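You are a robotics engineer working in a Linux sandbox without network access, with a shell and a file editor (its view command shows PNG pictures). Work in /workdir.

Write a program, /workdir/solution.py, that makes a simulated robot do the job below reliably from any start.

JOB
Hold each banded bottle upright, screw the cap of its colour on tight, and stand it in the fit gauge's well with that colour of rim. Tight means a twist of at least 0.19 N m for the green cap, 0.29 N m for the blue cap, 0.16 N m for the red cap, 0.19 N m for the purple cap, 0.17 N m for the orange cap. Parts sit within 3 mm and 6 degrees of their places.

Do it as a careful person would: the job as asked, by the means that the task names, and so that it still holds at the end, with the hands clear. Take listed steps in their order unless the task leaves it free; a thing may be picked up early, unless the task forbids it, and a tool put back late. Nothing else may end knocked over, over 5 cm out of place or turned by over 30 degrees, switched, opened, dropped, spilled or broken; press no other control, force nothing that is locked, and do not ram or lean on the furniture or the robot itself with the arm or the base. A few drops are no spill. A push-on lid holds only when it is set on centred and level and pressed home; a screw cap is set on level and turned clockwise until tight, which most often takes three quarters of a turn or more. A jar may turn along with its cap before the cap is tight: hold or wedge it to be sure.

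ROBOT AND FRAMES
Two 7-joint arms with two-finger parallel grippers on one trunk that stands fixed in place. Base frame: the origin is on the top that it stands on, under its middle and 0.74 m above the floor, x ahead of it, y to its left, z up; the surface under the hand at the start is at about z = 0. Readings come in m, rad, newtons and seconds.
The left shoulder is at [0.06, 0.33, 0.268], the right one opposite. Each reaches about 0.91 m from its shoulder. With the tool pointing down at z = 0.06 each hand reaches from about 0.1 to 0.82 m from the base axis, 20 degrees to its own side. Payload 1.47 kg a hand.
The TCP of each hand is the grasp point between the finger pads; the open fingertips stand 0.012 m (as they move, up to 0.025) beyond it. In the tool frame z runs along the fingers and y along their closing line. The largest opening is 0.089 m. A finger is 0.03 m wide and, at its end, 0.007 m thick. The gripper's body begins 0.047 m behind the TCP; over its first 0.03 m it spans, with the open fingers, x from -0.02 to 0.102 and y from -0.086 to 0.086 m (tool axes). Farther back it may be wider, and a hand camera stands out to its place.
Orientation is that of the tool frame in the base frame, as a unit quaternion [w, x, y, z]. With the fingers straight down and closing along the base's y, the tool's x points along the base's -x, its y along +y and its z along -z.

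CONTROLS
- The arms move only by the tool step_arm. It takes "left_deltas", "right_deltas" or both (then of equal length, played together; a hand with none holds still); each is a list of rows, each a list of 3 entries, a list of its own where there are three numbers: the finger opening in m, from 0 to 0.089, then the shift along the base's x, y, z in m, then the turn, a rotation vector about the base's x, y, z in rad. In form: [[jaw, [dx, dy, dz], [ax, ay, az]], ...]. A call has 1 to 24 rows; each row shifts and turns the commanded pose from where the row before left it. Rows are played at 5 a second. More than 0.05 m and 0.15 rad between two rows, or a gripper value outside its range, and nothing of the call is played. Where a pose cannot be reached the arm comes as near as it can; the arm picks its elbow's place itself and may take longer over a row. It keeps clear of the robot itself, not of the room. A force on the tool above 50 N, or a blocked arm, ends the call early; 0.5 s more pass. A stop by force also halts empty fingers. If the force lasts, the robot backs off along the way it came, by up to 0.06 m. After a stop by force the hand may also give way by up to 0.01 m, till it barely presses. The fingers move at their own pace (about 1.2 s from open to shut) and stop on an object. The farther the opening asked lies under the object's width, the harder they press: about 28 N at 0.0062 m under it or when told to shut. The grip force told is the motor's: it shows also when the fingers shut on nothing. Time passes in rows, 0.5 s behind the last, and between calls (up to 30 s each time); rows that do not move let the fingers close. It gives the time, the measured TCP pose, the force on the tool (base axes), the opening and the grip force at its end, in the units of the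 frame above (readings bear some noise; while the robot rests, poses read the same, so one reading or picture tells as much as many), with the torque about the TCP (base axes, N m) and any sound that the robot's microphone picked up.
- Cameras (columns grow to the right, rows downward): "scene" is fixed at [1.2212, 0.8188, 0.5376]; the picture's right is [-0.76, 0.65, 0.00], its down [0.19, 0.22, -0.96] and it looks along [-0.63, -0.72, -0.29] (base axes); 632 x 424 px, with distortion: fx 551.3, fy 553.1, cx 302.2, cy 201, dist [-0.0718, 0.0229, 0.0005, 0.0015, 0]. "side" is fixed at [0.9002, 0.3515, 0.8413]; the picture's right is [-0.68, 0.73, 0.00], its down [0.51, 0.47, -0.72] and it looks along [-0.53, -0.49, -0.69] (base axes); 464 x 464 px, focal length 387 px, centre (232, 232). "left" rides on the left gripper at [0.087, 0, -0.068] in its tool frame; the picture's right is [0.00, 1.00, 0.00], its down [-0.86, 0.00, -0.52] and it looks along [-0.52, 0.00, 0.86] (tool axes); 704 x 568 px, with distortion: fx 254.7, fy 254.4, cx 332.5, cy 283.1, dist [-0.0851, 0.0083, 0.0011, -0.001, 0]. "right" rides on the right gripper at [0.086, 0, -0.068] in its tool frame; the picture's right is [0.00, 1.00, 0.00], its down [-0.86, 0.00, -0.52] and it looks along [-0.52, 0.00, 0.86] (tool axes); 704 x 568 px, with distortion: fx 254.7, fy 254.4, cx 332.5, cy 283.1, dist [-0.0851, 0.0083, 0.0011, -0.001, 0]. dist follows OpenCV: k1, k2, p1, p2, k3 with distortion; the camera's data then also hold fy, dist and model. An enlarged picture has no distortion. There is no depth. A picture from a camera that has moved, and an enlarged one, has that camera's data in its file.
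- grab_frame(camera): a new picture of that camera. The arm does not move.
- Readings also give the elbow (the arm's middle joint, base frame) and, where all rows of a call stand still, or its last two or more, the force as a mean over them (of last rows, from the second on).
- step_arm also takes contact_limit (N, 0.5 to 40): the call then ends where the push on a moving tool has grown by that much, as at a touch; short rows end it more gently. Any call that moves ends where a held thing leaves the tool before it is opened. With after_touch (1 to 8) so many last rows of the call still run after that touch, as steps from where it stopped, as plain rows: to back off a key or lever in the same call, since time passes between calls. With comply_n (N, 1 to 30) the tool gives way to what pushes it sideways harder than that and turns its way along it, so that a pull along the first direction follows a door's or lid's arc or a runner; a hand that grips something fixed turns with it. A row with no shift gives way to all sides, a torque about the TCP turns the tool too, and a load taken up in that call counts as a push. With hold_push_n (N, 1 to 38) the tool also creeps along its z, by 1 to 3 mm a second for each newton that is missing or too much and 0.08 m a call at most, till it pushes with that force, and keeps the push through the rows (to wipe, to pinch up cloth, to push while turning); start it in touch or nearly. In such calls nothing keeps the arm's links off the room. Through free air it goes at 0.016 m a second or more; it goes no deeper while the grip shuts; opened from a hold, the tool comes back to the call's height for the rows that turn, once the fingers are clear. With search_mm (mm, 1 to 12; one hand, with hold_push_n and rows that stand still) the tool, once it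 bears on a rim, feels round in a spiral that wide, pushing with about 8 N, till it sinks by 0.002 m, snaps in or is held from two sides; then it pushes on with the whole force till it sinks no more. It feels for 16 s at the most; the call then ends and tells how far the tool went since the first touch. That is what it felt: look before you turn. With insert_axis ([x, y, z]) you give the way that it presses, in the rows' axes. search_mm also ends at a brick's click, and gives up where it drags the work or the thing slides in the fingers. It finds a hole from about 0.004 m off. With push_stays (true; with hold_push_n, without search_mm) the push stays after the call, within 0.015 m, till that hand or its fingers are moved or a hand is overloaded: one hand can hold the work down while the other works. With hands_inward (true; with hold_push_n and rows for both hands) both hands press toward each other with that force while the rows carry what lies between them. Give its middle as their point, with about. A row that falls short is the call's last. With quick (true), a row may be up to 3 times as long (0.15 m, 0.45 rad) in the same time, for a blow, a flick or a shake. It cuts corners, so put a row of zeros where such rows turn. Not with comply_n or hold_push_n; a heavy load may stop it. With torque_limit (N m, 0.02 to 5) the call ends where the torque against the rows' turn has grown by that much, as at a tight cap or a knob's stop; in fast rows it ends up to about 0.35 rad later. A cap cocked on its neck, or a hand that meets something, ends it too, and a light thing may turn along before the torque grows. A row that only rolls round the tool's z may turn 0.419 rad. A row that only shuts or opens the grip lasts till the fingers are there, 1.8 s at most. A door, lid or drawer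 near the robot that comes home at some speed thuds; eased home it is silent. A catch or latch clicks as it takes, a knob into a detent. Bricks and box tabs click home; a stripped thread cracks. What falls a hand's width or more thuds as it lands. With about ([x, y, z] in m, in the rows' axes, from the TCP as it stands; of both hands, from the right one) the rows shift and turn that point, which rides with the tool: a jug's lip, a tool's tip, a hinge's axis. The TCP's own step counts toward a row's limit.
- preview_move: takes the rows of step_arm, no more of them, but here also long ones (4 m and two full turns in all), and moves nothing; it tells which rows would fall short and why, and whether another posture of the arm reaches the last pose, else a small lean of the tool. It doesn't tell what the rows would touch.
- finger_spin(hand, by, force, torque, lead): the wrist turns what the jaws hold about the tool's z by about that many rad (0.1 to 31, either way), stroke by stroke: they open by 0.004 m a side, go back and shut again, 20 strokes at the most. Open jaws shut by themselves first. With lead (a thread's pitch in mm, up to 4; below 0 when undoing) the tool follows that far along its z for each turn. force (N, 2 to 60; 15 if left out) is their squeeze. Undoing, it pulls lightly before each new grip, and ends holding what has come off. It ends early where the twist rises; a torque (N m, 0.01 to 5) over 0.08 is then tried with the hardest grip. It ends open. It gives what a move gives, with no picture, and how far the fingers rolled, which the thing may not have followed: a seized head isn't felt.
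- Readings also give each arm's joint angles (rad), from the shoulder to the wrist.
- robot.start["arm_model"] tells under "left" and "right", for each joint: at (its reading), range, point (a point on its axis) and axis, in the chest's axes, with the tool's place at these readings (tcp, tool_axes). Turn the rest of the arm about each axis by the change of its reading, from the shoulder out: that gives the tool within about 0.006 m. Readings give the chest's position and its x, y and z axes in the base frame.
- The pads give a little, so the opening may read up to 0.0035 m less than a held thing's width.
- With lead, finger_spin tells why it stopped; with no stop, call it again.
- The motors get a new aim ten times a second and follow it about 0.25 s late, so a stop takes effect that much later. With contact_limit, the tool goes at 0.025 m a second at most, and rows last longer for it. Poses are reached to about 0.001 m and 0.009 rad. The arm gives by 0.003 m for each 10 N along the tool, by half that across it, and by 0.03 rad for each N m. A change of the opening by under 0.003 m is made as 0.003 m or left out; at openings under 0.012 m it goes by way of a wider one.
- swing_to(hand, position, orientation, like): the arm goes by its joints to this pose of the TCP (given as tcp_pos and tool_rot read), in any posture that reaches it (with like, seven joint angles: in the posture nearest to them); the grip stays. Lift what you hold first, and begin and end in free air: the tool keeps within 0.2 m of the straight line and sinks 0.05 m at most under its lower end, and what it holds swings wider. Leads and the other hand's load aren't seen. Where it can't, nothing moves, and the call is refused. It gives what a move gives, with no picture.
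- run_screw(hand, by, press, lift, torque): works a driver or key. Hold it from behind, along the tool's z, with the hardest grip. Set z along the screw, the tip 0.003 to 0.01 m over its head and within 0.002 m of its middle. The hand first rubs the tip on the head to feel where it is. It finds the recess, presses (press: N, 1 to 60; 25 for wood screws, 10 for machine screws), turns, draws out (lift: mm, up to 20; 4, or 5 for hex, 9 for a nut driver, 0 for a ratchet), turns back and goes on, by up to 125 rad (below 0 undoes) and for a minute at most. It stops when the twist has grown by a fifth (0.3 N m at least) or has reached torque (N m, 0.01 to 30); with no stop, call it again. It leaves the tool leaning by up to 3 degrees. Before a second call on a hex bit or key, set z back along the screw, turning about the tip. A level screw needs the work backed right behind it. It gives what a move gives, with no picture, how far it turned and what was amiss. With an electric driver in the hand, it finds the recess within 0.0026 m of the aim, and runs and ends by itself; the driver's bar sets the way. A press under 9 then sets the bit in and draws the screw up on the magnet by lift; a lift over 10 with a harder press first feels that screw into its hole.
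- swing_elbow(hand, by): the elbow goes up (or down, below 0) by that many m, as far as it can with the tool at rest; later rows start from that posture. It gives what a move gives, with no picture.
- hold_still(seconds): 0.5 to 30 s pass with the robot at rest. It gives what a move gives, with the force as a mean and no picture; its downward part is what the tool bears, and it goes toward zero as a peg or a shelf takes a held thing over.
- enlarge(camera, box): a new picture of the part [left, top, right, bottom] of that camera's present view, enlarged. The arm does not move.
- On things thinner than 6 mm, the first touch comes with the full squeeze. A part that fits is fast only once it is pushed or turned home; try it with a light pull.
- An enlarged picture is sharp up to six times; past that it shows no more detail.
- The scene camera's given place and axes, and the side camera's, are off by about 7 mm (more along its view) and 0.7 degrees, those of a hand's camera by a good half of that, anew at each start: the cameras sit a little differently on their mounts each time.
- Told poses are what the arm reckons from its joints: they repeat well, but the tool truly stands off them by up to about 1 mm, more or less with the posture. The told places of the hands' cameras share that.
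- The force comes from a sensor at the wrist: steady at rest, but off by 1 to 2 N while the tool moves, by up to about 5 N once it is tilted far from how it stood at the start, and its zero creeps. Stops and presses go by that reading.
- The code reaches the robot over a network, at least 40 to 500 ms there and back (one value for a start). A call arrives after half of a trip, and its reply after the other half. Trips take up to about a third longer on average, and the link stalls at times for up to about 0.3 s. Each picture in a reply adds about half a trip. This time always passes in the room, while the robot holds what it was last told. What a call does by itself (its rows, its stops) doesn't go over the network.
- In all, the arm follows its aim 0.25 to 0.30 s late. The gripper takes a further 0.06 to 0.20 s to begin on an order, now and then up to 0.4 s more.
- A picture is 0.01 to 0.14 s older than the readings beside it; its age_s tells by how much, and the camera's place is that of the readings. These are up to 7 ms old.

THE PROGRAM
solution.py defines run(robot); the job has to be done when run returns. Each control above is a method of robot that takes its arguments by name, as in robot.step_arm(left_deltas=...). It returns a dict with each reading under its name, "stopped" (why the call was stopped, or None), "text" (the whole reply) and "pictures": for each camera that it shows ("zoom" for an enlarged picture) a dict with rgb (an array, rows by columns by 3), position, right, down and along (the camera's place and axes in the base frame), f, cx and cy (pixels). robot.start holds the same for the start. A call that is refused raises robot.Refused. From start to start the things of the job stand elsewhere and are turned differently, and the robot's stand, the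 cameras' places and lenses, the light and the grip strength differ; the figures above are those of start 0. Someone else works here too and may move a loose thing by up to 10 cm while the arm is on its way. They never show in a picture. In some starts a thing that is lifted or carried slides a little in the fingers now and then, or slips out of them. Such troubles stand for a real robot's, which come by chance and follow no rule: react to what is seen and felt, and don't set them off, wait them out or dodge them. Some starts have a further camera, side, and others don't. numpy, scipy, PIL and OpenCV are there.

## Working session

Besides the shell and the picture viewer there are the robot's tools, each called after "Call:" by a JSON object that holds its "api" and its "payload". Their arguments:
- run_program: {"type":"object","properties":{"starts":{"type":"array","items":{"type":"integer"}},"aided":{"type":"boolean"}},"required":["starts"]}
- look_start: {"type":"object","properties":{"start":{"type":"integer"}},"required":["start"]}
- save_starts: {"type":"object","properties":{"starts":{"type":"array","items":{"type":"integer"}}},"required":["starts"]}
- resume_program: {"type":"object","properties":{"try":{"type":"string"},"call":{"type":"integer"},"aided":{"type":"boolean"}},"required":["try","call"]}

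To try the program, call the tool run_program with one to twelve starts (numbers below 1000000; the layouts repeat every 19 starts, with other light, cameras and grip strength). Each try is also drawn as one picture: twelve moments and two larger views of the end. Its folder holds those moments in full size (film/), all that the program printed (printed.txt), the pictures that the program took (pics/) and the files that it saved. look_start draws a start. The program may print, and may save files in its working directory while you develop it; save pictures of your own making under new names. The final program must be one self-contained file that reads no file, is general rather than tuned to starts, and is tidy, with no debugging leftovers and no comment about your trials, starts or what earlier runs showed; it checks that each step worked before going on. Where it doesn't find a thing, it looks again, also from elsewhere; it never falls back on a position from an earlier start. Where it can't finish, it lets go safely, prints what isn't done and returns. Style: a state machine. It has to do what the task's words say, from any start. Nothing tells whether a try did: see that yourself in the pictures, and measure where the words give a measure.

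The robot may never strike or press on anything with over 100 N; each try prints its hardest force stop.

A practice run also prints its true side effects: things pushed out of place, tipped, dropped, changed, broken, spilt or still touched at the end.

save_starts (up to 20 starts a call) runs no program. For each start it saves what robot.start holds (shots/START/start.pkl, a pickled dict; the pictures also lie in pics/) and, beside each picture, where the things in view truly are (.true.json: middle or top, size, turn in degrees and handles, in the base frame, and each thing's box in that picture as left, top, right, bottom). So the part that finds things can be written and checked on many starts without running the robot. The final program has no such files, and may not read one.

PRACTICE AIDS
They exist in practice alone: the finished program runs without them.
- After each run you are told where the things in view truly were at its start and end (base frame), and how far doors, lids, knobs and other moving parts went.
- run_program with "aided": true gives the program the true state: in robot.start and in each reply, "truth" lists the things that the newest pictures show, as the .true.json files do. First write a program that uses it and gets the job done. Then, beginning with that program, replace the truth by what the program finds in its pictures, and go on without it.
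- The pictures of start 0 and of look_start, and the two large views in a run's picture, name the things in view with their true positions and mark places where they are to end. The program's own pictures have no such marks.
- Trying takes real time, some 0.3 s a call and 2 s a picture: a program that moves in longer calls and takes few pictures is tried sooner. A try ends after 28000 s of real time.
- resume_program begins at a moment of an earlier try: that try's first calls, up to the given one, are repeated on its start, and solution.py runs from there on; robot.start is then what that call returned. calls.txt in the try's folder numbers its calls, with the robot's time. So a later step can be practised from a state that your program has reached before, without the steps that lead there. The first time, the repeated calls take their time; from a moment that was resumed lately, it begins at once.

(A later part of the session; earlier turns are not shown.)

```bash
cd /workdir && ls && wc -l src/*.py && cat build.sh && cat src/p5_job.py
```

```text
base.py
build.sh
ds.py
e1.py
e2.py
e3.py
e4.py
lg.sh
lib.py
mc.py
mont.py
mounts.pkl
o1.py
o2.py
o3.py
o4.py
o5.py
old
pics
runs
shots
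sl.py
solution.py
src
st.py
start0
survey.py
t1.py
t2.py
t3.py
t4.py
t5.py
t6.py
t7.py
t8.py
t9.py
topmap.py
v
v1.py
v2.py
v3.py
v4.py
v5.py
v6.py
w1.py
w2.py
w3.py
w4.py
w5.py
w6.py
w7.py
w8.py
   36 src/dev_fault.py
  112 src/dev_job1.py
   35 src/dev_log.py
   16 src/dev_t1.py
   21 src/dev_t2.py
   17 src/dev_t3.py
  187 src/p1_geom.py
  107 src/p2_arm.py
  298 src/p3_vision.py
  264 src/p4_plan.py
  528 src/p5_job.py
 1621 total
#!/bin/bash
cd /workdir
cat src/p1_geom.py src/p2_arm.py src/p3_vision.py src/p4_plan.py src/p5_job.py > solution.py
for f in "$@"; do cat src/$f.py >> solution.py; done
python3 -c "import ast;ast.parse(open('solution.py').read())" && wc -l solution.py


class State(Enum):
    SURVEY = auto()
    CHOOSE = auto()
    FIND_BOTTLE = auto()
    TAKE_BOTTLE = auto()
    PLACE_VISE = auto()
    STAND_BOTTLE = auto()
    HOLD_BOTTLE = auto()
    FEEL_NECK = auto()
    FIND_CAP = auto()
    TAKE_CAP = auto()
    SET_CAP = auto()
    SCREW = auto()
    TIGHTEN = auto()
    TAKE_BACK = auto()
    STOW = auto()
    INSPECT = auto()
    RECOVER = auto()
    PUT_BACK = auto()
    GIVE_UP = auto()
    END = auto()


class Job:
    """The state machine: each state is the method of its name, which returns the next state or raises Trouble."""

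    PATIENCE = 14       # troubles allowed for one bottle
    LOOKOUTS = (        # bearing and reach from the right shoulder, height, heading, tilt
        (45, 0.43, 0.33, 45, 0.15), (5, 0.45, 0.32, -25, 1.0), (-35, 0.45, 0.32, -5, 1.0),
        (15, 0.45, 0.33, 15, 0.4), (-20, 0.55, 0.33, -20, 0.5), (70, 0.42, 0.33, 70, 0.5), (-60, 0.4, 0.33, -60, 0.6))
    PARKED = np.array([2.4, -0.25, -2.65, 1.45, 0, 1.2, -2.4])     # the left arm's joints when it is out of the way
    STIFFNESS = 1400.0  # N for each m that the hand is off a held bottle's neck
    DRAG = 0.04         # twist that the thread's friction takes, N m
    LEAST_TURN = 3.5    # a cap that bears after less than this is cocked, rad

    def __init__(self, robot):
        self.link, self.world = Link(robot), World()
        self.left, self.right = Arm(self.link, "left"), Arm(self.link, "right")
        self.plan = Planner(self.world, self.left, self.right)
        self.mounts = {"left": np.zeros(6), "right": np.zeros(6)}
        self.stand = self.vise_heading = None
        self.colour = None      # of the bottle in work
        self.mouth = None       # of that bottle, as felt on the stand
        self.turned = 0.0       # how far its cap has been screwed on
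        self.load = None        # what the right hand carries
        self.twists, self.given_up = {}, set()
        self.failed, self.troubles = None, {colour: Counter() for colour in (None, *KINDS)}

    def run(self):
        state = State.SURVEY
        while state is not State.END:
            try:
                state = getattr(self, state.name.lower())()
            except Trouble as trouble:
                print(f"{state.name} ({self.colour or 'all'}): {trouble}")
                self.failed, self.plan.shunned = state, self.plan.shunned + self.plan.chosen
                self.troubles[self.colour][state] += 1
                state = State.RECOVER if sum(self.troubles[self.colour].values()) < self.PATIENCE else State.GIVE_UP
        for colour in KINDS:
            if colour in self.world.stowed:
                print(f"{colour}: tightened to {self.twists[colour]:.2f} N m and standing in its well")
            else:
                print(f"NOT DONE: the {colour} bottle is {'not in its well' if colour in self.twists else 'not capped'}")

    # States

    def survey(self):
        """Finds the gauge, the caps, the bottles and the bare table. The first time it calibrates the right camera."""
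        world, views = self.world, []
        self.right.set_jaws(NARROW)
        self.park_vise()
        for view in self.look_round():
            views.append(view)
            if len(views) >= 3 and self.find_all(views):
                break
        else:
            raise Trouble("the gauge, a cap or a bottle is nowhere to be seen")
        if world.room is None:
            over_caps = at_height(np.mean(list(world.caps.values()), axis=0), 0.15)
            views += [self.look_down(over_caps, askew) for askew in (0.6, -2.0)]
        views += [self.look_down(self.over_gauge(0.23), askew) for askew in (-2.3, -0.8, 0.8, 2.3)]
        if world.room is None:
            calibrate(views, [(RIMS[colour], world.wells[colour]) for colour in RING_COLOURS]
                      + [(CAPS[colour], world.caps[colour]) for colour in KINDS])
        rough, wells = world.wells, measure_gauge(views[-4:], world.stowed)
        if wells is None or max(norm(wells[colour] - rough[colour]) for colour in KINDS) > 0.03:
            raise Trouble("the gauge is not where it was a moment ago")
        self.find_all(views)
        world.place_gauge(wells)
        world.room = bare_room(views, wells)
        return State.CHOOSE

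    def choose(self):
        """The bottle nearest to the right shoulder is next: it is in the way of the others."""
        waiting = {colour: foot for colour, foot in self.world.loose_bottles().items() if colour not in self.given_up}
        if not waiting:
            return State.END
        if self.colour not in waiting:
            self.colour = min(waiting, key=lambda colour: norm(waiting[colour] - self.right.chain.shoulder))
            self.plan.shunned = []
        return State.FIND_BOTTLE

    def find_bottle(self):
        self.hunt(self.world.bottles, BANDS[self.colour], self.sight_bottle)
        return State.TAKE_BOTTLE

    def take_bottle(self):
        right, foot = self.right, self.world.bottles[self.colour]
        self.reach_down(*self.plan.best_pose(self.plan.neck_poses(foot + KINDS[self.colour].height * UP), foot))
        right.set_jaws(0)
        if not (right.grips(NECK_RADIUS) or right.grips(CAP_RADIUS)):
            raise Trouble(f"the jaws did not find the neck (gap {right.gap:.4f})")
        self.load = Load(foot, bottle_balls(self.colour, foot), right)
        return State.STAND_BOTTLE

    def place_vise(self):
        """Chooses the stand and brings the left hand to wait beside it."""
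        stand, heading = self.plan.choose_stand(self.colour)
        self.park_vise()
        position, axes = body_grip(stand, heading, self.plan.VISE_BACK)
        self.left.set_jaws(WIDE)
        self.stand, self.vise_heading = stand, heading
        for height in (0.15, 0.06):
            self.left.swing(self.plan.vise_posture(position + height * UP, axes))
        self.left.creep(position, axes)
        return State.STAND_BOTTLE

    def stand_bottle(self):
        right, plan, load = self.right, self.plan, self.load
        if self.stand is None or not plan.stand_suits(self.colour, self.stand, self.vise_heading):
            return State.PLACE_VISE
        position, axes = plan.best_pose(plan.poses(self.stand, load.tilt, load.hang), load.origin)
        plan.approach(position, axes, load)
        view = self.look()
        self.track(view)
        self.watch_gauge(view)
        if not plan.stand_suits(self.colour, self.stand, self.vise_heading):
            raise Trouble("the stand is no longer free")
        self.set_down(position, axes)
        self.world.bottles[self.colour] = self.stand
        return State.HOLD_BOTTLE

    def hold_bottle(self):
        if BANDS[self.colour].search(self.look("left"), self.stand, 0.015)[1] < 0.45:
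            raise Trouble("the bottle does not stand where it was put")
        self.left.creep(*body_grip(self.stand, self.vise_heading))
        self.left.set_jaws(0)
        if not self.left.grips(KINDS[self.colour].radius):
            raise Trouble(f"the left jaws did not find the bottle (gap {self.left.gap:.4f})")
        return State.FEEL_NECK

    def feel_neck(self):
        """Pinches the neck from two sides, to learn where it is and whether its cap is on."""
        right, self.mouth = self.right, self.stand + KINDS[self.colour].height * UP
        for heading in (self.vise_heading + np.pi, self.vise_heading + np.pi / 2):
            self.reach_down(self.mouth + 0.007 * UP, tool_axes(heading))
            for _ in range(3):
                right.glide(self.mouth + 0.007 * UP, tool_axes(heading), within=0.001)
                off, capped = self.pinch(), right.grips(CAP_RADIUS)
                if not (capped or right.grips(NECK_RADIUS)):
                    raise Trouble(f"the neck is not where it should be (gap {right.gap:.4f})")
                right.set_jaws(NARROW)
                if off < 0.0015:
                    break
        if capped:
            self.world.capped.add(self.colour)
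            return State.TAKE_BACK if self.colour in self.twists else State.SCREW
        self.world.capped.discard(self.colour)
        self.twists.pop(self.colour, None)
        return State.FIND_CAP

    def find_cap(self):
        self.hunt(self.world.caps, CAPS[self.colour], self.sight_cap)
        return State.TAKE_CAP

    def take_cap(self):
        right, foot = self.right, self.world.caps[self.colour]
        position, axes = cap_grip(foot, *stance(right.axes))
        right.glide(position + 0.025 * UP, axes, within=0.001)
        if right.lower(right.position[2] - position[2], 4):
            if right.position[2] > position[2] + 0.006:
                raise Trouble("the hand met something over the cap")
            right.step(0.0015 * UP)
        right.set_jaws(0)
        if not right.grips(CAP_RADIUS):
            raise Trouble(f"the jaws did not find the cap (gap {right.gap:.4f})")
        self.load, self.turned = Load(foot, np.array([[*(foot + CAP_HEIGHT / 2 * UP), CAP_RADIUS]]), right), 0.0
        return State.SET_CAP

    def set_cap(self):
        right, plan, load = self.right, self.plan, self.load
        poses = plan.poses(self.mouth, load.tilt, load.hang, prefer=right.bearing(self.mouth) + 2.6)
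        on_rim, axes = plan.best_pose(poses, self.stand, rise=0.04)
        plan.travel(on_rim + 0.01 * UP, axes, load)
        self.check_load()
        right.glide(on_rim + 0.01 * UP, axes, within=0.001)
        if not right.lower(0.032, 4):
            raise Trouble("the cap did not touch the bottle")
        if on_rim[2] - right.position[2] < 0.006:
            self.check_load()
            right.wiggle_in(5)
        if on_rim[2] - right.position[2] < 0.006:
            raise Trouble("the cap does not go over the neck")
        right.set_jaws(NARROW)
        self.load = None
        self.world.capped.add(self.colour)
        right.glide(self.mouth + 0.012 * UP, tool_axes(stance(axes)[0]))
        return State.SCREW

    def screw(self):
        """Turns the cap clockwise, stroke by stroke, till it bears."""
        for _ in range(3):
            self.regrip(-2.75)
            stopped = self.turn_cap(2.75 - self.right.joints[6], hold_push_n=4, torque_limit=0.07)
            if stopped and "torque" not in stopped:
                raise Trouble(f"the right arm {stopped}")
            if stopped:
                return State.TIGHTEN
        raise Trouble("the cap turns but does not bear")

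    def tighten(self):
        """Turns on in small steps till the twist is well over what is asked."""
        right, tight = self.right, KINDS[self.colour].tight
        zero, held = self.regrip(-0.4), 0.0
        for count in range(24):
            self.turn_cap(0.05)
            twist = right.twist - zero
            if twist > 0.13 and self.turned < self.LEAST_TURN:
                self.regrip(2.75)
                self.turn_cap(-self.turned - 1.0, hold_push_n=2)
                self.turned = 0.0
                raise Trouble("the cap bore too early and has been turned back")
            if twist > tight:
                right.step()
                held = max(held, (twist + right.twist - zero) / 2)
            if held > 1.25 * tight + self.DRAG:
                break
            if count == 8 and twist < 0.1:
                return State.SCREW
        if held < tight + self.DRAG:
            raise Trouble(f"the twist does not rise over {held:.2f} N m")
        self.twists[self.colour] = held
        return State.TAKE_BACK

    def take_back(self):
        """Takes the capped bottle from the vise, with a grip that will have room at its well."""
        right, plan, height = self.right, self.plan, KINDS[self.colour].height
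        stowed_cap = self.world.wells[self.colour] + (height - CAP_SEAT) * UP
        tilt = stance(plan.best_pose(plan.cap_poses(stowed_cap), self.stand)[1])[1]
        if abs(tilt) > 0.01 or not right.holds():
            self.release()
            self.reach_down(*plan.best_pose(plan.cap_poses(self.mouth - CAP_SEAT * UP, [tilt]), self.stand, rise=0.1))
            self.pinch()
        if not right.grips(CAP_RADIUS):
            raise Trouble(f"the jaws did not find the cap (gap {right.gap:.4f})")
        self.open_vise()
        foot = self.world.bottles[self.colour] = self.mouth - height * UP
        self.load = Load(foot, bottle_balls(self.colour, foot), right)
        return State.STOW

    def stow(self):
        right, plan, world, load = self.right, self.plan, self.world, self.load
        well = world.wells[self.colour]
        poses = plan.poses(well, load.tilt, load.hang, prefer=heading_of(gauge_pose(world.wells)[0] - well))
        position, axes = plan.best_pose(poses, load.origin)
        plan.approach(position, axes, load)
        self.check_gauge()
        right.creep(position + 0.065 * UP, axes)
        rims = [offset for colour, offset in self.check_gauge().items() if colour not in world.stowed]
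        self.check_load()
        for _ in range(2):
            right.glide(well + np.median(rims or [np.zeros(3)], axis=0) + 0.05 * UP - right.axes @ load.hang, axes, within=0.001)
        if not right.lower(0.058, 5):
            raise Trouble("the bottle did not touch the well's floor")
        if right.position[2] - position[2] > 0.015:
            self.check_load()
            right.wiggle_in(7)
        if right.position[2] - position[2] > 0.015:
            raise Trouble("the bottle does not go into its well")
        world.stowed.add(self.colour)
        world.bottles[self.colour] = well
        self.release()
        return State.INSPECT

    def inspect(self):
        """Only the bottles that are seen in their wells count as stowed."""
        unseen = set(self.world.stowed)
        for askew in (0.0, 1.5, -1.5):
            offsets = self.watch_gauge(self.look_down(self.over_gauge(0.32), askew))
            unseen -= {colour for colour, offset in offsets.items() if norm(offset) < 0.006}
            if not unseen:
                return State.CHOOSE
        self.world.stowed -= unseen
        raise Trouble(f"not seen in its well: {', '.join(sorted(unseen))}")

    def recover(self):
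        """Goes on from what the hands are found to hold. After a step's third failure all is put down and surveyed anew."""
        afresh = self.troubles[self.colour][self.failed] % 3 == 0
        if self.load is not None and self.right.holds():
            if afresh:
                return State.STAND_BOTTLE if self.failed is State.STOW else State.PUT_BACK
            return self.failed
        self.release()
        if afresh or self.failed is State.SURVEY or self.colour is None:
            return State.SURVEY
        if self.colour in self.world.stowed:
            return State.INSPECT
        if self.left.grips(KINDS[self.colour].radius):
            return State.FEEL_NECK
        self.open_vise()
        return State.FIND_BOTTLE

    def put_back(self):
        load = self.load
        position, axes = self.plan.best_pose(self.plan.poses(load.origin, load.tilt, load.hang), load.origin, rise=0.1)
        self.plan.approach(position, axes, load)
        self.set_down(position, axes)
        return State.SURVEY

    def give_up(self):
        """Leaves this bottle: puts down what is held and clears both hands."""
        def put_down_here():
            self.right.lower(self.right.position[2] - 0.02, 3)

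        self.given_up.add(self.colour)
        for step in (self.put_back, put_down_here, self.release, self.open_vise):
            try:
                if (self.load is not None and self.right.holds()) or step in (self.release, self.open_vise):
                    step()
            except Trouble as trouble:
                print(f"while letting go: {trouble}")
        return State.END if self.colour is None else State.CHOOSE

    # Looking

    def look(self, camera="right"):
        return View(self.link.call("grab_frame", camera=camera)["pictures"][camera], self.mounts[camera])

    def look_from(self, position, axes):
        self.plan.travel(position, axes)
        return self.look()

    def look_round(self, first=None):
        """Yields a picture from each lookout that can be reached, those near a given bearing first."""
        lookouts = self.LOOKOUTS if first is None else sorted(self.LOOKOUTS, key=lambda at: abs(np.radians(at[0]) - first))
        for bearing, reach, height, heading, tilt in lookouts:
            position = at_height(self.right.chain.shoulder, height) + reach * heading_vector(np.radians(bearing))
            try:
                yield self.look_from(position, tool_axes(np.radians(heading), tilt))
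            except Trouble as trouble:
                print(f"a lookout is left out: {trouble}")

    def look_down(self, point, askew):
        return self.look_from(*self.plan.best_pose(self.plan.poses(point, prefer=self.right.bearing(point) + askew), rise=0))

    def over_gauge(self, height):
        """The place over the gauge's middle, or the nearest to it where the arm has room."""
        middle, shoulder = at_height(gauge_pose(self.world.wells)[0], height), at_height(self.right.chain.shoulder, height)
        return shoulder + (middle - shoulder) * max(1.0, 0.3 / norm(middle - shoulder))

    def find_all(self, views):
        """Takes the rough places of all things from the pictures, if they show them all."""
        world, wells = self.world, find_gauge(views, self.world.stowed)
        if wells is None:
            return False
        allowed = outside_box(TABLE_GRID, *gauge_pose(wells), GAUGE_HALF) > 0.012
        caps = {colour: find_loose(CAPS[colour], views, TRAY_FLOOR, allowed) for colour in KINDS.keys() - world.capped}
        bottles = {colour: find_loose(BANDS[colour], views, TRAY_FLOOR / 2, allowed) for colour in KINDS.keys() - world.stowed}
        if any(foot is None for foot in (*caps.values(), *bottles.values())):
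            return False
        world.caps.update(caps)
        world.bottles.update(bottles)
        world.place_gauge(wells)
        return True

    def track(self, view):
        """Brings the places of the loose things up to date, as far as the picture shows them clearly."""
        world = self.world
        for things, loose, shapes in ((world.bottles, world.loose_bottles(), BANDS), (world.caps, world.loose_caps(), CAPS)):
            for colour, foot in loose.items():
                if norm((foot - view.position)[:2]) < 0.36 and not (self.load and self.load.origin is foot):
                    seen = shapes[colour].locate(view, foot, half=0.12, least=0.7)
                    if seen is not None and value_at(world.off_gauge(), seen) > 0.012:
                        things[colour] = seen

    def watch_gauge(self, view):
        """How far off their places the gauge's marks show, by colour. If it stands elsewhere, that is noted and raised."""
        world = self.world
        seen = sight_wells([view], world.wells, world.stowed)
        offsets = {colour: seen[colour] - world.wells[colour] for colour in seen}
        if offsets and np.median([norm(offset) for offset in offsets.values()]) < 0.004:
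            return offsets
        wells = measure_gauge([view], world.stowed)
        if wells is None:
            return {}
        world.place_gauge(wells)
        raise Trouble("the gauge is not where it was")

    def check_gauge(self):
        offsets = self.watch_gauge(self.look())
        if not offsets:
            raise Trouble("the gauge is not to be seen under the hand")
        return offsets

    def hunt(self, things, shape, closer_look):
        """Finds the bottle or cap in work from close by: where it was, else near there, else anywhere."""
        last, allowed = things[self.colour], self.world.off_gauge() > 0.012

        def guesses():
            yield last
            for reach in (0.14, 2.0):
                for view in self.look_round(self.right.bearing(last)):
                    guess = find_loose(shape, [view], TRAY_FLOOR / 2, allowed & (span_to([last]) < reach))
                    if guess is not None:
                        yield guess
                        allowed[span_to([guess]) < 0.02] = False

        for guess in guesses():
            things[self.colour] = guess
            foot = closer_look(guess)
            if foot is not None:
                things[self.colour] = foot
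                return
        things[self.colour] = last
        raise Trouble("it is nowhere to be seen")

    def sight_bottle(self, foot):
        foot, tried = at_height(foot, max(TRAY_FLOOR / 2, self.world.footing(foot)[2] - TRAY_FLOOR / 2)), []
        for _ in range(2):
            view = self.look_from(*self.plan.best_pose(self.plan.view_poses(self.colour, foot, tried), rise=0))
            self.track(view)
            seen = BANDS[self.colour].locate(view, foot, 0.025)
            if seen is not None:
                return seen
            tried.append(view.position)
        return None

    def sight_cap(self, foot):
        foot = self.world.footing(foot)
        position, axes = self.plan.best_pose(self.plan.cap_poses(foot), foot)
        return CAPS[self.colour].locate(self.look_from(position + 0.06 * UP, axes), foot, 0.02)

    # Hands

    def reach_down(self, position, axes):
        """Brings the open right hand down over a bottle's top."""
        self.plan.travel(position + 0.035 * UP, axes)
        self.right.glide(position + 0.035 * UP, axes, within=0.0015)
        if self.right.lower(self.right.position[2] - position[2], 4):
            raise Trouble("the hand met something over the neck")

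    def set_down(self, position, axes):
        """Lowers the load from high over its place till it stands, and lets go of it."""
        self.right.creep(position + 0.02 * UP, axes)
        self.check_load()
        if not self.right.lower(0.03, 3):
            raise Trouble("what the hand carries did not touch the table")
        if self.right.position[2] - position[2] > 0.015:
            raise Trouble("something is in the way under the hand")
        self.release()

    def pinch(self):
        """Shuts the right jaws on the held bottle's top. The push on the wrist tells how far they were off its axis."""
        right = self.right
        place, force, across = right.position, right.force, right.axes[:, 1] * [1, 1, 0]
        right.set_jaws(0)
        off = np.clip((right.force - force) @ across / self.STIFFNESS, -0.004, 0.004)
        self.mouth = self.mouth + across * ((place - self.mouth) @ across + off)
        return abs(off)

    def regrip(self, roll):
        """Takes the cap anew, on the neck's axis, with the wrist at that angle; returns the twist's zero."""
        right = self.right
        right.set_jaws(0.051)
        right.glide(self.mouth + 0.012 * UP)
        right.step(turn=(right.joints[6] - roll) * UP, turn_pace=0.4)
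        axes = tool_axes(stance(right.axes)[0])
        right.glide(self.mouth + 0.012 * UP, axes, within=0.001)
        zero = right.twist
        if self.pinch() > 0.001:
            right.glide(self.mouth + 0.012 * UP, axes)
        if not right.grips(CAP_RADIUS):
            raise Trouble(f"the cap is not on the neck (gap {right.gap:.4f})")
        return zero

    def turn_cap(self, angle, **options):
        """Turns the gripped cap clockwise; returns why it stopped early, or None."""
        first = self.right.joints[6]
        stopped = self.right.step(turn=-angle * UP, turn_pace=0.15, **options)
        self.turned += self.right.joints[6] - first
        return stopped

    def check_load(self):
        if not self.right.holds():
            raise Trouble("what the hand carried is gone")

    def release(self):
        right, self.load = self.right, None
        right.set_jaws(max(NARROW, min(WIDE, right.gap + 0.008)) if right.holds() else NARROW)
        if right.position[2] < 0.22:
            right.rise(0.05)

    def open_vise(self):
        if self.stand is not None:
            self.left.set_jaws(WIDE)
            self.left.creep(*body_grip(self.stand, self.vise_heading, self.plan.VISE_BACK))

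    def park_vise(self):
        """Takes the left arm away from the work, once the right one is out of its way."""
        left, right = self.left, self.right
        self.open_vise()
        if right.bearing(right.position) > 0.4:
            aside = at_height(right.chain.shoulder, 0.34) + 0.45 * heading_vector(0.0)
            self.plan.approach(*self.plan.best_pose(self.plan.poses(aside, stance(right.axes)[1]), rise=0), self.load)
        if self.stand is not None:
            left.rise(0.15)
            left.swing(self.PARKED)
            self.stand = None
        elif left.joints[0] < 1.5:
            left.glide(at_height(left.position, max(0.3, left.position[2])))
            left.swing(np.array([-0.4, 0.2, 0, 1.5, 0, 1.3, -2.4]))
            left.swing(self.PARKED, stride=4)


def run(robot):
    Job(robot).run()
```

```bash
cd /workdir && cat src/p1_geom.py src/p2_arm.py
```

```text
"""Caps five banded bottles and stands each in its well of the fit gauge.

The right hand looks, carries and screws; the left hand is the vise. Job is the state machine.
All places come from the pictures of this run; the constants are sizes of the parts and the robot.
"""
from collections import Counter
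from dataclasses import dataclass
from enum import Enum, auto

import cv2
import numpy as np
from scipy.optimize import least_squares
from scipy.spatial.transform import Rotation


@dataclass(frozen=True)
class Kind:
    hue: float      # degrees
    spread: float   # how far the hue may be off
    pale: float     # least saturation
    radius: float   # of the bottle's body
    height: float   # of the bottle without its cap
    band: float     # height of the band's middle
    tight: float    # twist asked for, N m
    well: tuple     # middle of its well in the gauge's own axes


KINDS = {
    "green": Kind(128, 42, 0.22, 0.0235, 0.122, 0.0648, 0.19, (-0.088, -0.038)),
    "blue": Kind(220, 24, 0.28, 0.0250, 0.138, 0.0785, 0.29, (0.0, -0.038)),
    "red": Kind(357, 16, 0.36, 0.0265, 0.150, 0.0880, 0.16, (0.088, -0.038)),
    "purple": Kind(286, 40, 0.20, 0.0280, 0.158, 0.0946, 0.19, (-0.044, 0.038)),
    "orange": Kind(25, 11, 0.48, 0.0290, 0.162, 0.0980, 0.17, (0.044, 0.038)),
}
CAP_RADIUS, CAP_HEIGHT, CAP_SEAT = 0.021, 0.018, 0.016   # a tight cap's edge is CAP_SEAT under the mouth
NECK_RADIUS, SHOULDER_DEPTH, BAND_WIDTH = 0.017, 0.036, 0.027
TRAY_FLOOR, TALLEST = 0.004, 0.19
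GAUGE_HALF, WELL_FLOOR, RIM_TOP, RIM_WIDTH = (0.135, 0.082), 0.014, 0.054, 0.007

UP = np.array([0.0, 0.0, 1.0])
CAMERA_IN_TOOL = np.array([0.086, 0.0, -0.068])
BACKWARD, SIDEWAYS = np.array([[-1.0, -1.0, 0.0], [1.0, -1.0, 0.0]]) / np.sqrt(2)   # across and along the table
BACK_LIMIT = 0.44                       # room behind the robot
WIDE, NARROW = 0.086, 0.054             # jaw openings: for a bottle's body, for a neck or a cap
MAST = np.array([(0, 0, 0.02, 0.055), (0.03, 0, 0.09, 0.04), (-0.03, 0, 0.09, 0.04), (-0.08, 0, 0.09, 0.04)]
                + [(0.03 - 0.22 * z, 0, z, 0.028) for z in np.arange(0.14, 0.8, 0.04)])


class Trouble(Exception):
    """A step did not go as it should."""


def norm(v):
    return float(np.linalg.norm(v))


def wrap(angle):
    return (angle + np.pi) % (2 * np.pi) - np.pi


def rotation(vector):
    return cv2.Rodrigues(np.asarray(vector, float))[0]


def rotation_vector(matrix):
    return Rotation.from_matrix(matrix).as_rotvec()


def heading_vector(heading):
    return np.array([np.cos(heading), np.sin(heading), 0.0])


def heading_of(vector):
    return float(np.arctan2(vector[1], vector[0]))


def at_height(point, z):
    return np.array([point[0], point[1], z], float)


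def tool_axes(heading, tilt=0.0):
    """Fingers down, then tilted towards `heading`; the camera is on that side and the jaws close across it."""
    return rotation(UP * heading) @ rotation([0, -tilt, 0]) @ np.diag([1.0, -1.0, -1.0])


def stance(axes):
    """Heading and tilt of the tool, as tool_axes takes them."""
    heading = heading_of(axes[:, 1]) + np.pi / 2
    return heading, float(np.arctan2(axes[:, 2] @ heading_vector(heading), -axes[2, 2]))


def fingertip(opening):
    """How far the fingertips stand beyond the TCP."""
    return float(np.interp(opening, [0, 0.04, 0.05, 0.089], [0.025, 0.023, 0.022, 0.012]))


def hand_balls(opening):
    """The gripper as balls (x, y, z, radius) in tool axes."""
    tip, half = fingertip(opening), opening / 2
    balls = [(0, 0, -0.075, 0.028), (0, 0, -0.15, 0.044), (0.092, 0, -0.081, 0.021), (0.062, 0, -0.115, 0.022)]
    for side in (-1, 1):
        for x in (-0.008, 0.008):
            balls += [(x, side * (half + 0.005), tip - 0.006, 0.007), (x, side * (half + 0.007), tip - 0.022, 0.008)]
        balls += [(0, side * (half + 0.014), tip - 0.044, 0.016), (0, side * (0.036 + 0.72 * half), tip - 0.074, 0.02),
                  (0, side * 0.028, -0.075, 0.027), (0, side * 0.016, -0.11, 0.038), (-0.036, side * 0.014, -0.102, 0.022)]
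    return np.array(balls)


def placed(balls, position, axes):
    return np.column_stack([balls[:, :3] @ axes.T + position, balls[:, 3]])


def gap_between(balls, others):
    spans = np.linalg.norm(balls[:, None, :3] - others[None, :, :3], axis=2)
    return float((spans - balls[:, None, 3] - others[None, :, 3]).min())


def gap_to_posts(balls, posts):
    """Least gap between balls and upright cylinders (x, y, radius, top)."""
    if not len(posts):
        return 1.0
    out = np.linalg.norm(balls[:, None, :2] - posts[None, :, :2], axis=2) - posts[None, :, 2]
    over = balls[:, None, 2] - posts[None, :, 3]
    spans = np.hypot(np.maximum(out, 0), np.maximum(over, 0)) + np.minimum(np.maximum(out, over), 0)
    return float((spans - balls[:, None, 3]).min())


class Chain:
    """Kinematics and bulk of one arm."""

    STRETCHED = 0.6     # the elbow's angle under which the arm is too straight to work

    def __init__(self, start, name):
        model, chest = start["arm_model"][name], np.array(start["chest axes"]).T
        origin = np.array(start["chest position"])
        self.zero, self.limits = np.array(model["at"]), np.array(model["range"])
        self.points = np.array(model["point"]) @ chest.T + origin
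        self.axes = np.array(model["axis"]) @ chest.T
        self.axes /= np.linalg.norm(self.axes, axis=1)[:, None]
        self.tcp, self.tool = chest @ model["tcp"] + origin, chest @ np.array(model["tool_axes"]).T
        self.mirror = 1 if name == "right" else -1
        self.shoulder = self.points[1]

    def forward(self, joints):
        """TCP, tool axes, and each joint's point and axis."""
        turn, shift, points, axes = np.eye(3), np.zeros(3), [], []
        for point, axis, angle in zip(self.points, self.axes, joints - self.zero):
            points.append(turn @ point + shift)
            axes.append(turn @ axis)
            step = rotation(axes[-1] * angle)
            turn, shift = step @ turn, step @ (shift - points[-1]) + points[-1]
        return turn @ self.tcp + shift, turn @ self.tool, np.array(points), np.array(axes)

    def inverse(self, position, axes, seed, pinned=None):
        """Joints near `seed` that reach the pose, with one of them left as it is; None if there are none."""
        joints, free = np.array(seed, float), [i for i in range(7) if i != pinned]
        for _ in range(50):
            tcp, tool, points, turn_axes = self.forward(joints)
            error = np.r_[position - tcp, 0.3 * rotation_vector(axes @ tool.T)]
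            if norm(error) < 2e-4:
                return joints if joints[3] > self.STRETCHED else None
            jacobian = np.vstack([np.cross(turn_axes, tcp - points).T, 0.3 * turn_axes.T])[:, free]
            step = jacobian.T @ np.linalg.solve(jacobian @ jacobian.T + 1e-4 * np.eye(6), error)
            joints[free] += step * min(1.0, 0.4 / np.abs(step).max())
            joints = np.clip(joints, self.limits[:, 0] + 0.08, self.limits[:, 1] - 0.08)
        return None

    def links(self, joints):
        """The arm without its gripper as balls, from the base outwards."""
        _, tool, points, axes = self.forward(joints)
        shoulder, elbow, wrist, flange = points[[1, 3, 5, 6]]
        _, side, upper, hinge, fore, cross, _ = axes * self.mirror
        balls = []
        for first, last, radius, count in (
                (shoulder - 0.25 * UP, shoulder, 0.05, 6),
                (shoulder + 0.065 * side, shoulder + 0.055 * side + 0.1 * upper, 0.052, 3),
                (shoulder + 0.14 * upper + 0.02 * side, shoulder + 0.25 * upper, 0.048, 3),
                (elbow, elbow - 0.065 * hinge, 0.05, 2),
                (wrist - 0.29 * fore - 0.045 * hinge, wrist - 0.21 * fore, 0.047, 3),
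                (wrist - 0.16 * fore - 0.03 * cross, wrist - 0.11 * fore - 0.055 * cross, 0.042, 2),
                (wrist - 0.06 * fore - 0.02 * cross, wrist, 0.047, 2),
                (flange - 0.097 * tool[:, 2], flange, 0.044, 3)):
            balls += [(*(first + (last - first) * t), radius) for t in np.linspace(0, 1, count)]
        return np.array(balls)

    def hand(self, joints, opening):
        return placed(hand_balls(opening), *self.forward(joints)[:2])


class Link:
    """The robot, with its newest readings."""

    def __init__(self, robot):
        self.robot, self.readings = robot, robot.start

    def call(self, control, **arguments):
        try:
            reply = getattr(self.robot, control)(**arguments)
        except self.robot.Refused as refusal:
            raise Trouble(f"{control} was refused: {refusal}") from refusal
        if "right_tcp_pos" in reply:
            self.readings = reply
        return reply


class Arm:
    """One arm: its readings and its plain moves."""

    def __init__(self, link, name):
        self.link, self.name = link, name
        self.chain = Chain(link.robot.start, name)
        self.opening = min(0.089, self.gap)

    def reading(self, what):
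        return np.array(self.link.readings[f"{self.name}_{what}"], float)

    position = property(lambda self: self.reading("tcp_pos"))
    joints = property(lambda self: self.reading("joint angles"))
    force = property(lambda self: self.reading("wrist_force"))
    gap = property(lambda self: float(self.reading("finger_gap")))
    twist = property(lambda self: float(self.reading("wrist_torque")[2]))

    @property
    def axes(self):
        return Rotation.from_quat(np.roll(self.reading("tool_rot"), -1)).as_matrix()

    def bearing(self, point):
        return heading_of(point - self.chain.shoulder)

    def holds(self):
        return self.opening == 0 and self.gap > 0.02

    def grips(self, radius):
        return self.holds() and abs(self.gap + 0.0005 - 2 * radius) < 0.0035

    def step(self, shift=(0, 0, 0), turn=(0, 0, 0), pace=0.03, turn_pace=0.12, **options):
        """Shifts and turns the tool in even rows; returns why it stopped early, or None."""
        count = max(1, int(np.ceil(max(norm(shift) / pace, norm(turn) / turn_pace))))
        row = [self.opening, (np.array(shift) / count).tolist(), (np.array(turn) / count).tolist()]
        for done in range(0, count, 24):
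            rows = {f"{self.name}_deltas": [row] * min(24, count - done)}
            stopped = self.link.call("step_arm", **rows, **options)["stopped"]
            if stopped:
                return stopped
        return None

    def set_jaws(self, opening):
        self.opening = opening
        self.step()

    def glide(self, position, axes=None, within=0.003, **options):
        """Goes straight to a pose and checks that it got there."""
        axes = self.axes if axes is None else axes
        for _ in range(3):
            stopped = self.step(position - self.position, rotation_vector(axes @ self.axes.T), **options)
            if stopped:
                raise Trouble(f"the {self.name} arm {stopped}")
            if norm(position - self.position) < within:
                return
        if norm(position - self.position) > within + 0.002:
            raise Trouble(f"the {self.name} arm falls short of {position.round(3)}")

    def creep(self, position, axes):
        """Glides so that a touch stops it."""
        self.glide(position, axes, contact_limit=8)

    def lower(self, depth, force):
        """Goes down until it touches; returns whether it did."""
        goal = self.position - depth * UP
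        stopped = self.step(-depth * UP, pace=0.0025, contact_limit=force)
        if not stopped and norm(goal - self.position) > 0.004:
            raise Trouble(f"the {self.name} arm falls short of {goal.round(3)}")
        return stopped is not None

    def wiggle_in(self, width):
        """Feels round in a spiral that many mm wide for the hole that the held thing has missed."""
        rows = {f"{self.name}_deltas": [[self.opening, [0, 0, 0], [0, 0, 0]]] * 4}
        self.link.call("step_arm", **rows, hold_push_n=5, search_mm=width, insert_axis=[0, 0, -1])

    def rise(self, height):
        self.glide(self.position + height * UP, within=0.006)

    def swing(self, goal, stride=0.9):
        """Goes by its joints to a posture, in stages short enough to keep to the planned way."""
        first = self.joints
        stages = int(np.ceil(np.abs(goal - first)[:6].max() / stride + 1e-6))
        for stage in range(1, stages + 1):
            joints = first + (goal - first) * stage / stages
            position, axes, points, _ = self.chain.forward(joints)
            orientation = np.roll(Rotation.from_matrix(axes).as_quat(), 1)
            stopped = self.link.call("swing_to", hand=self.name, position=position.tolist(),
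                                     orientation=orientation.tolist(), like=joints.tolist())["stopped"]
            if stopped or np.abs(self.chain.forward(self.joints)[2] - points).max() > 0.09:
                raise Trouble(f"the {self.name} arm did not swing as planned ({stopped})")
```

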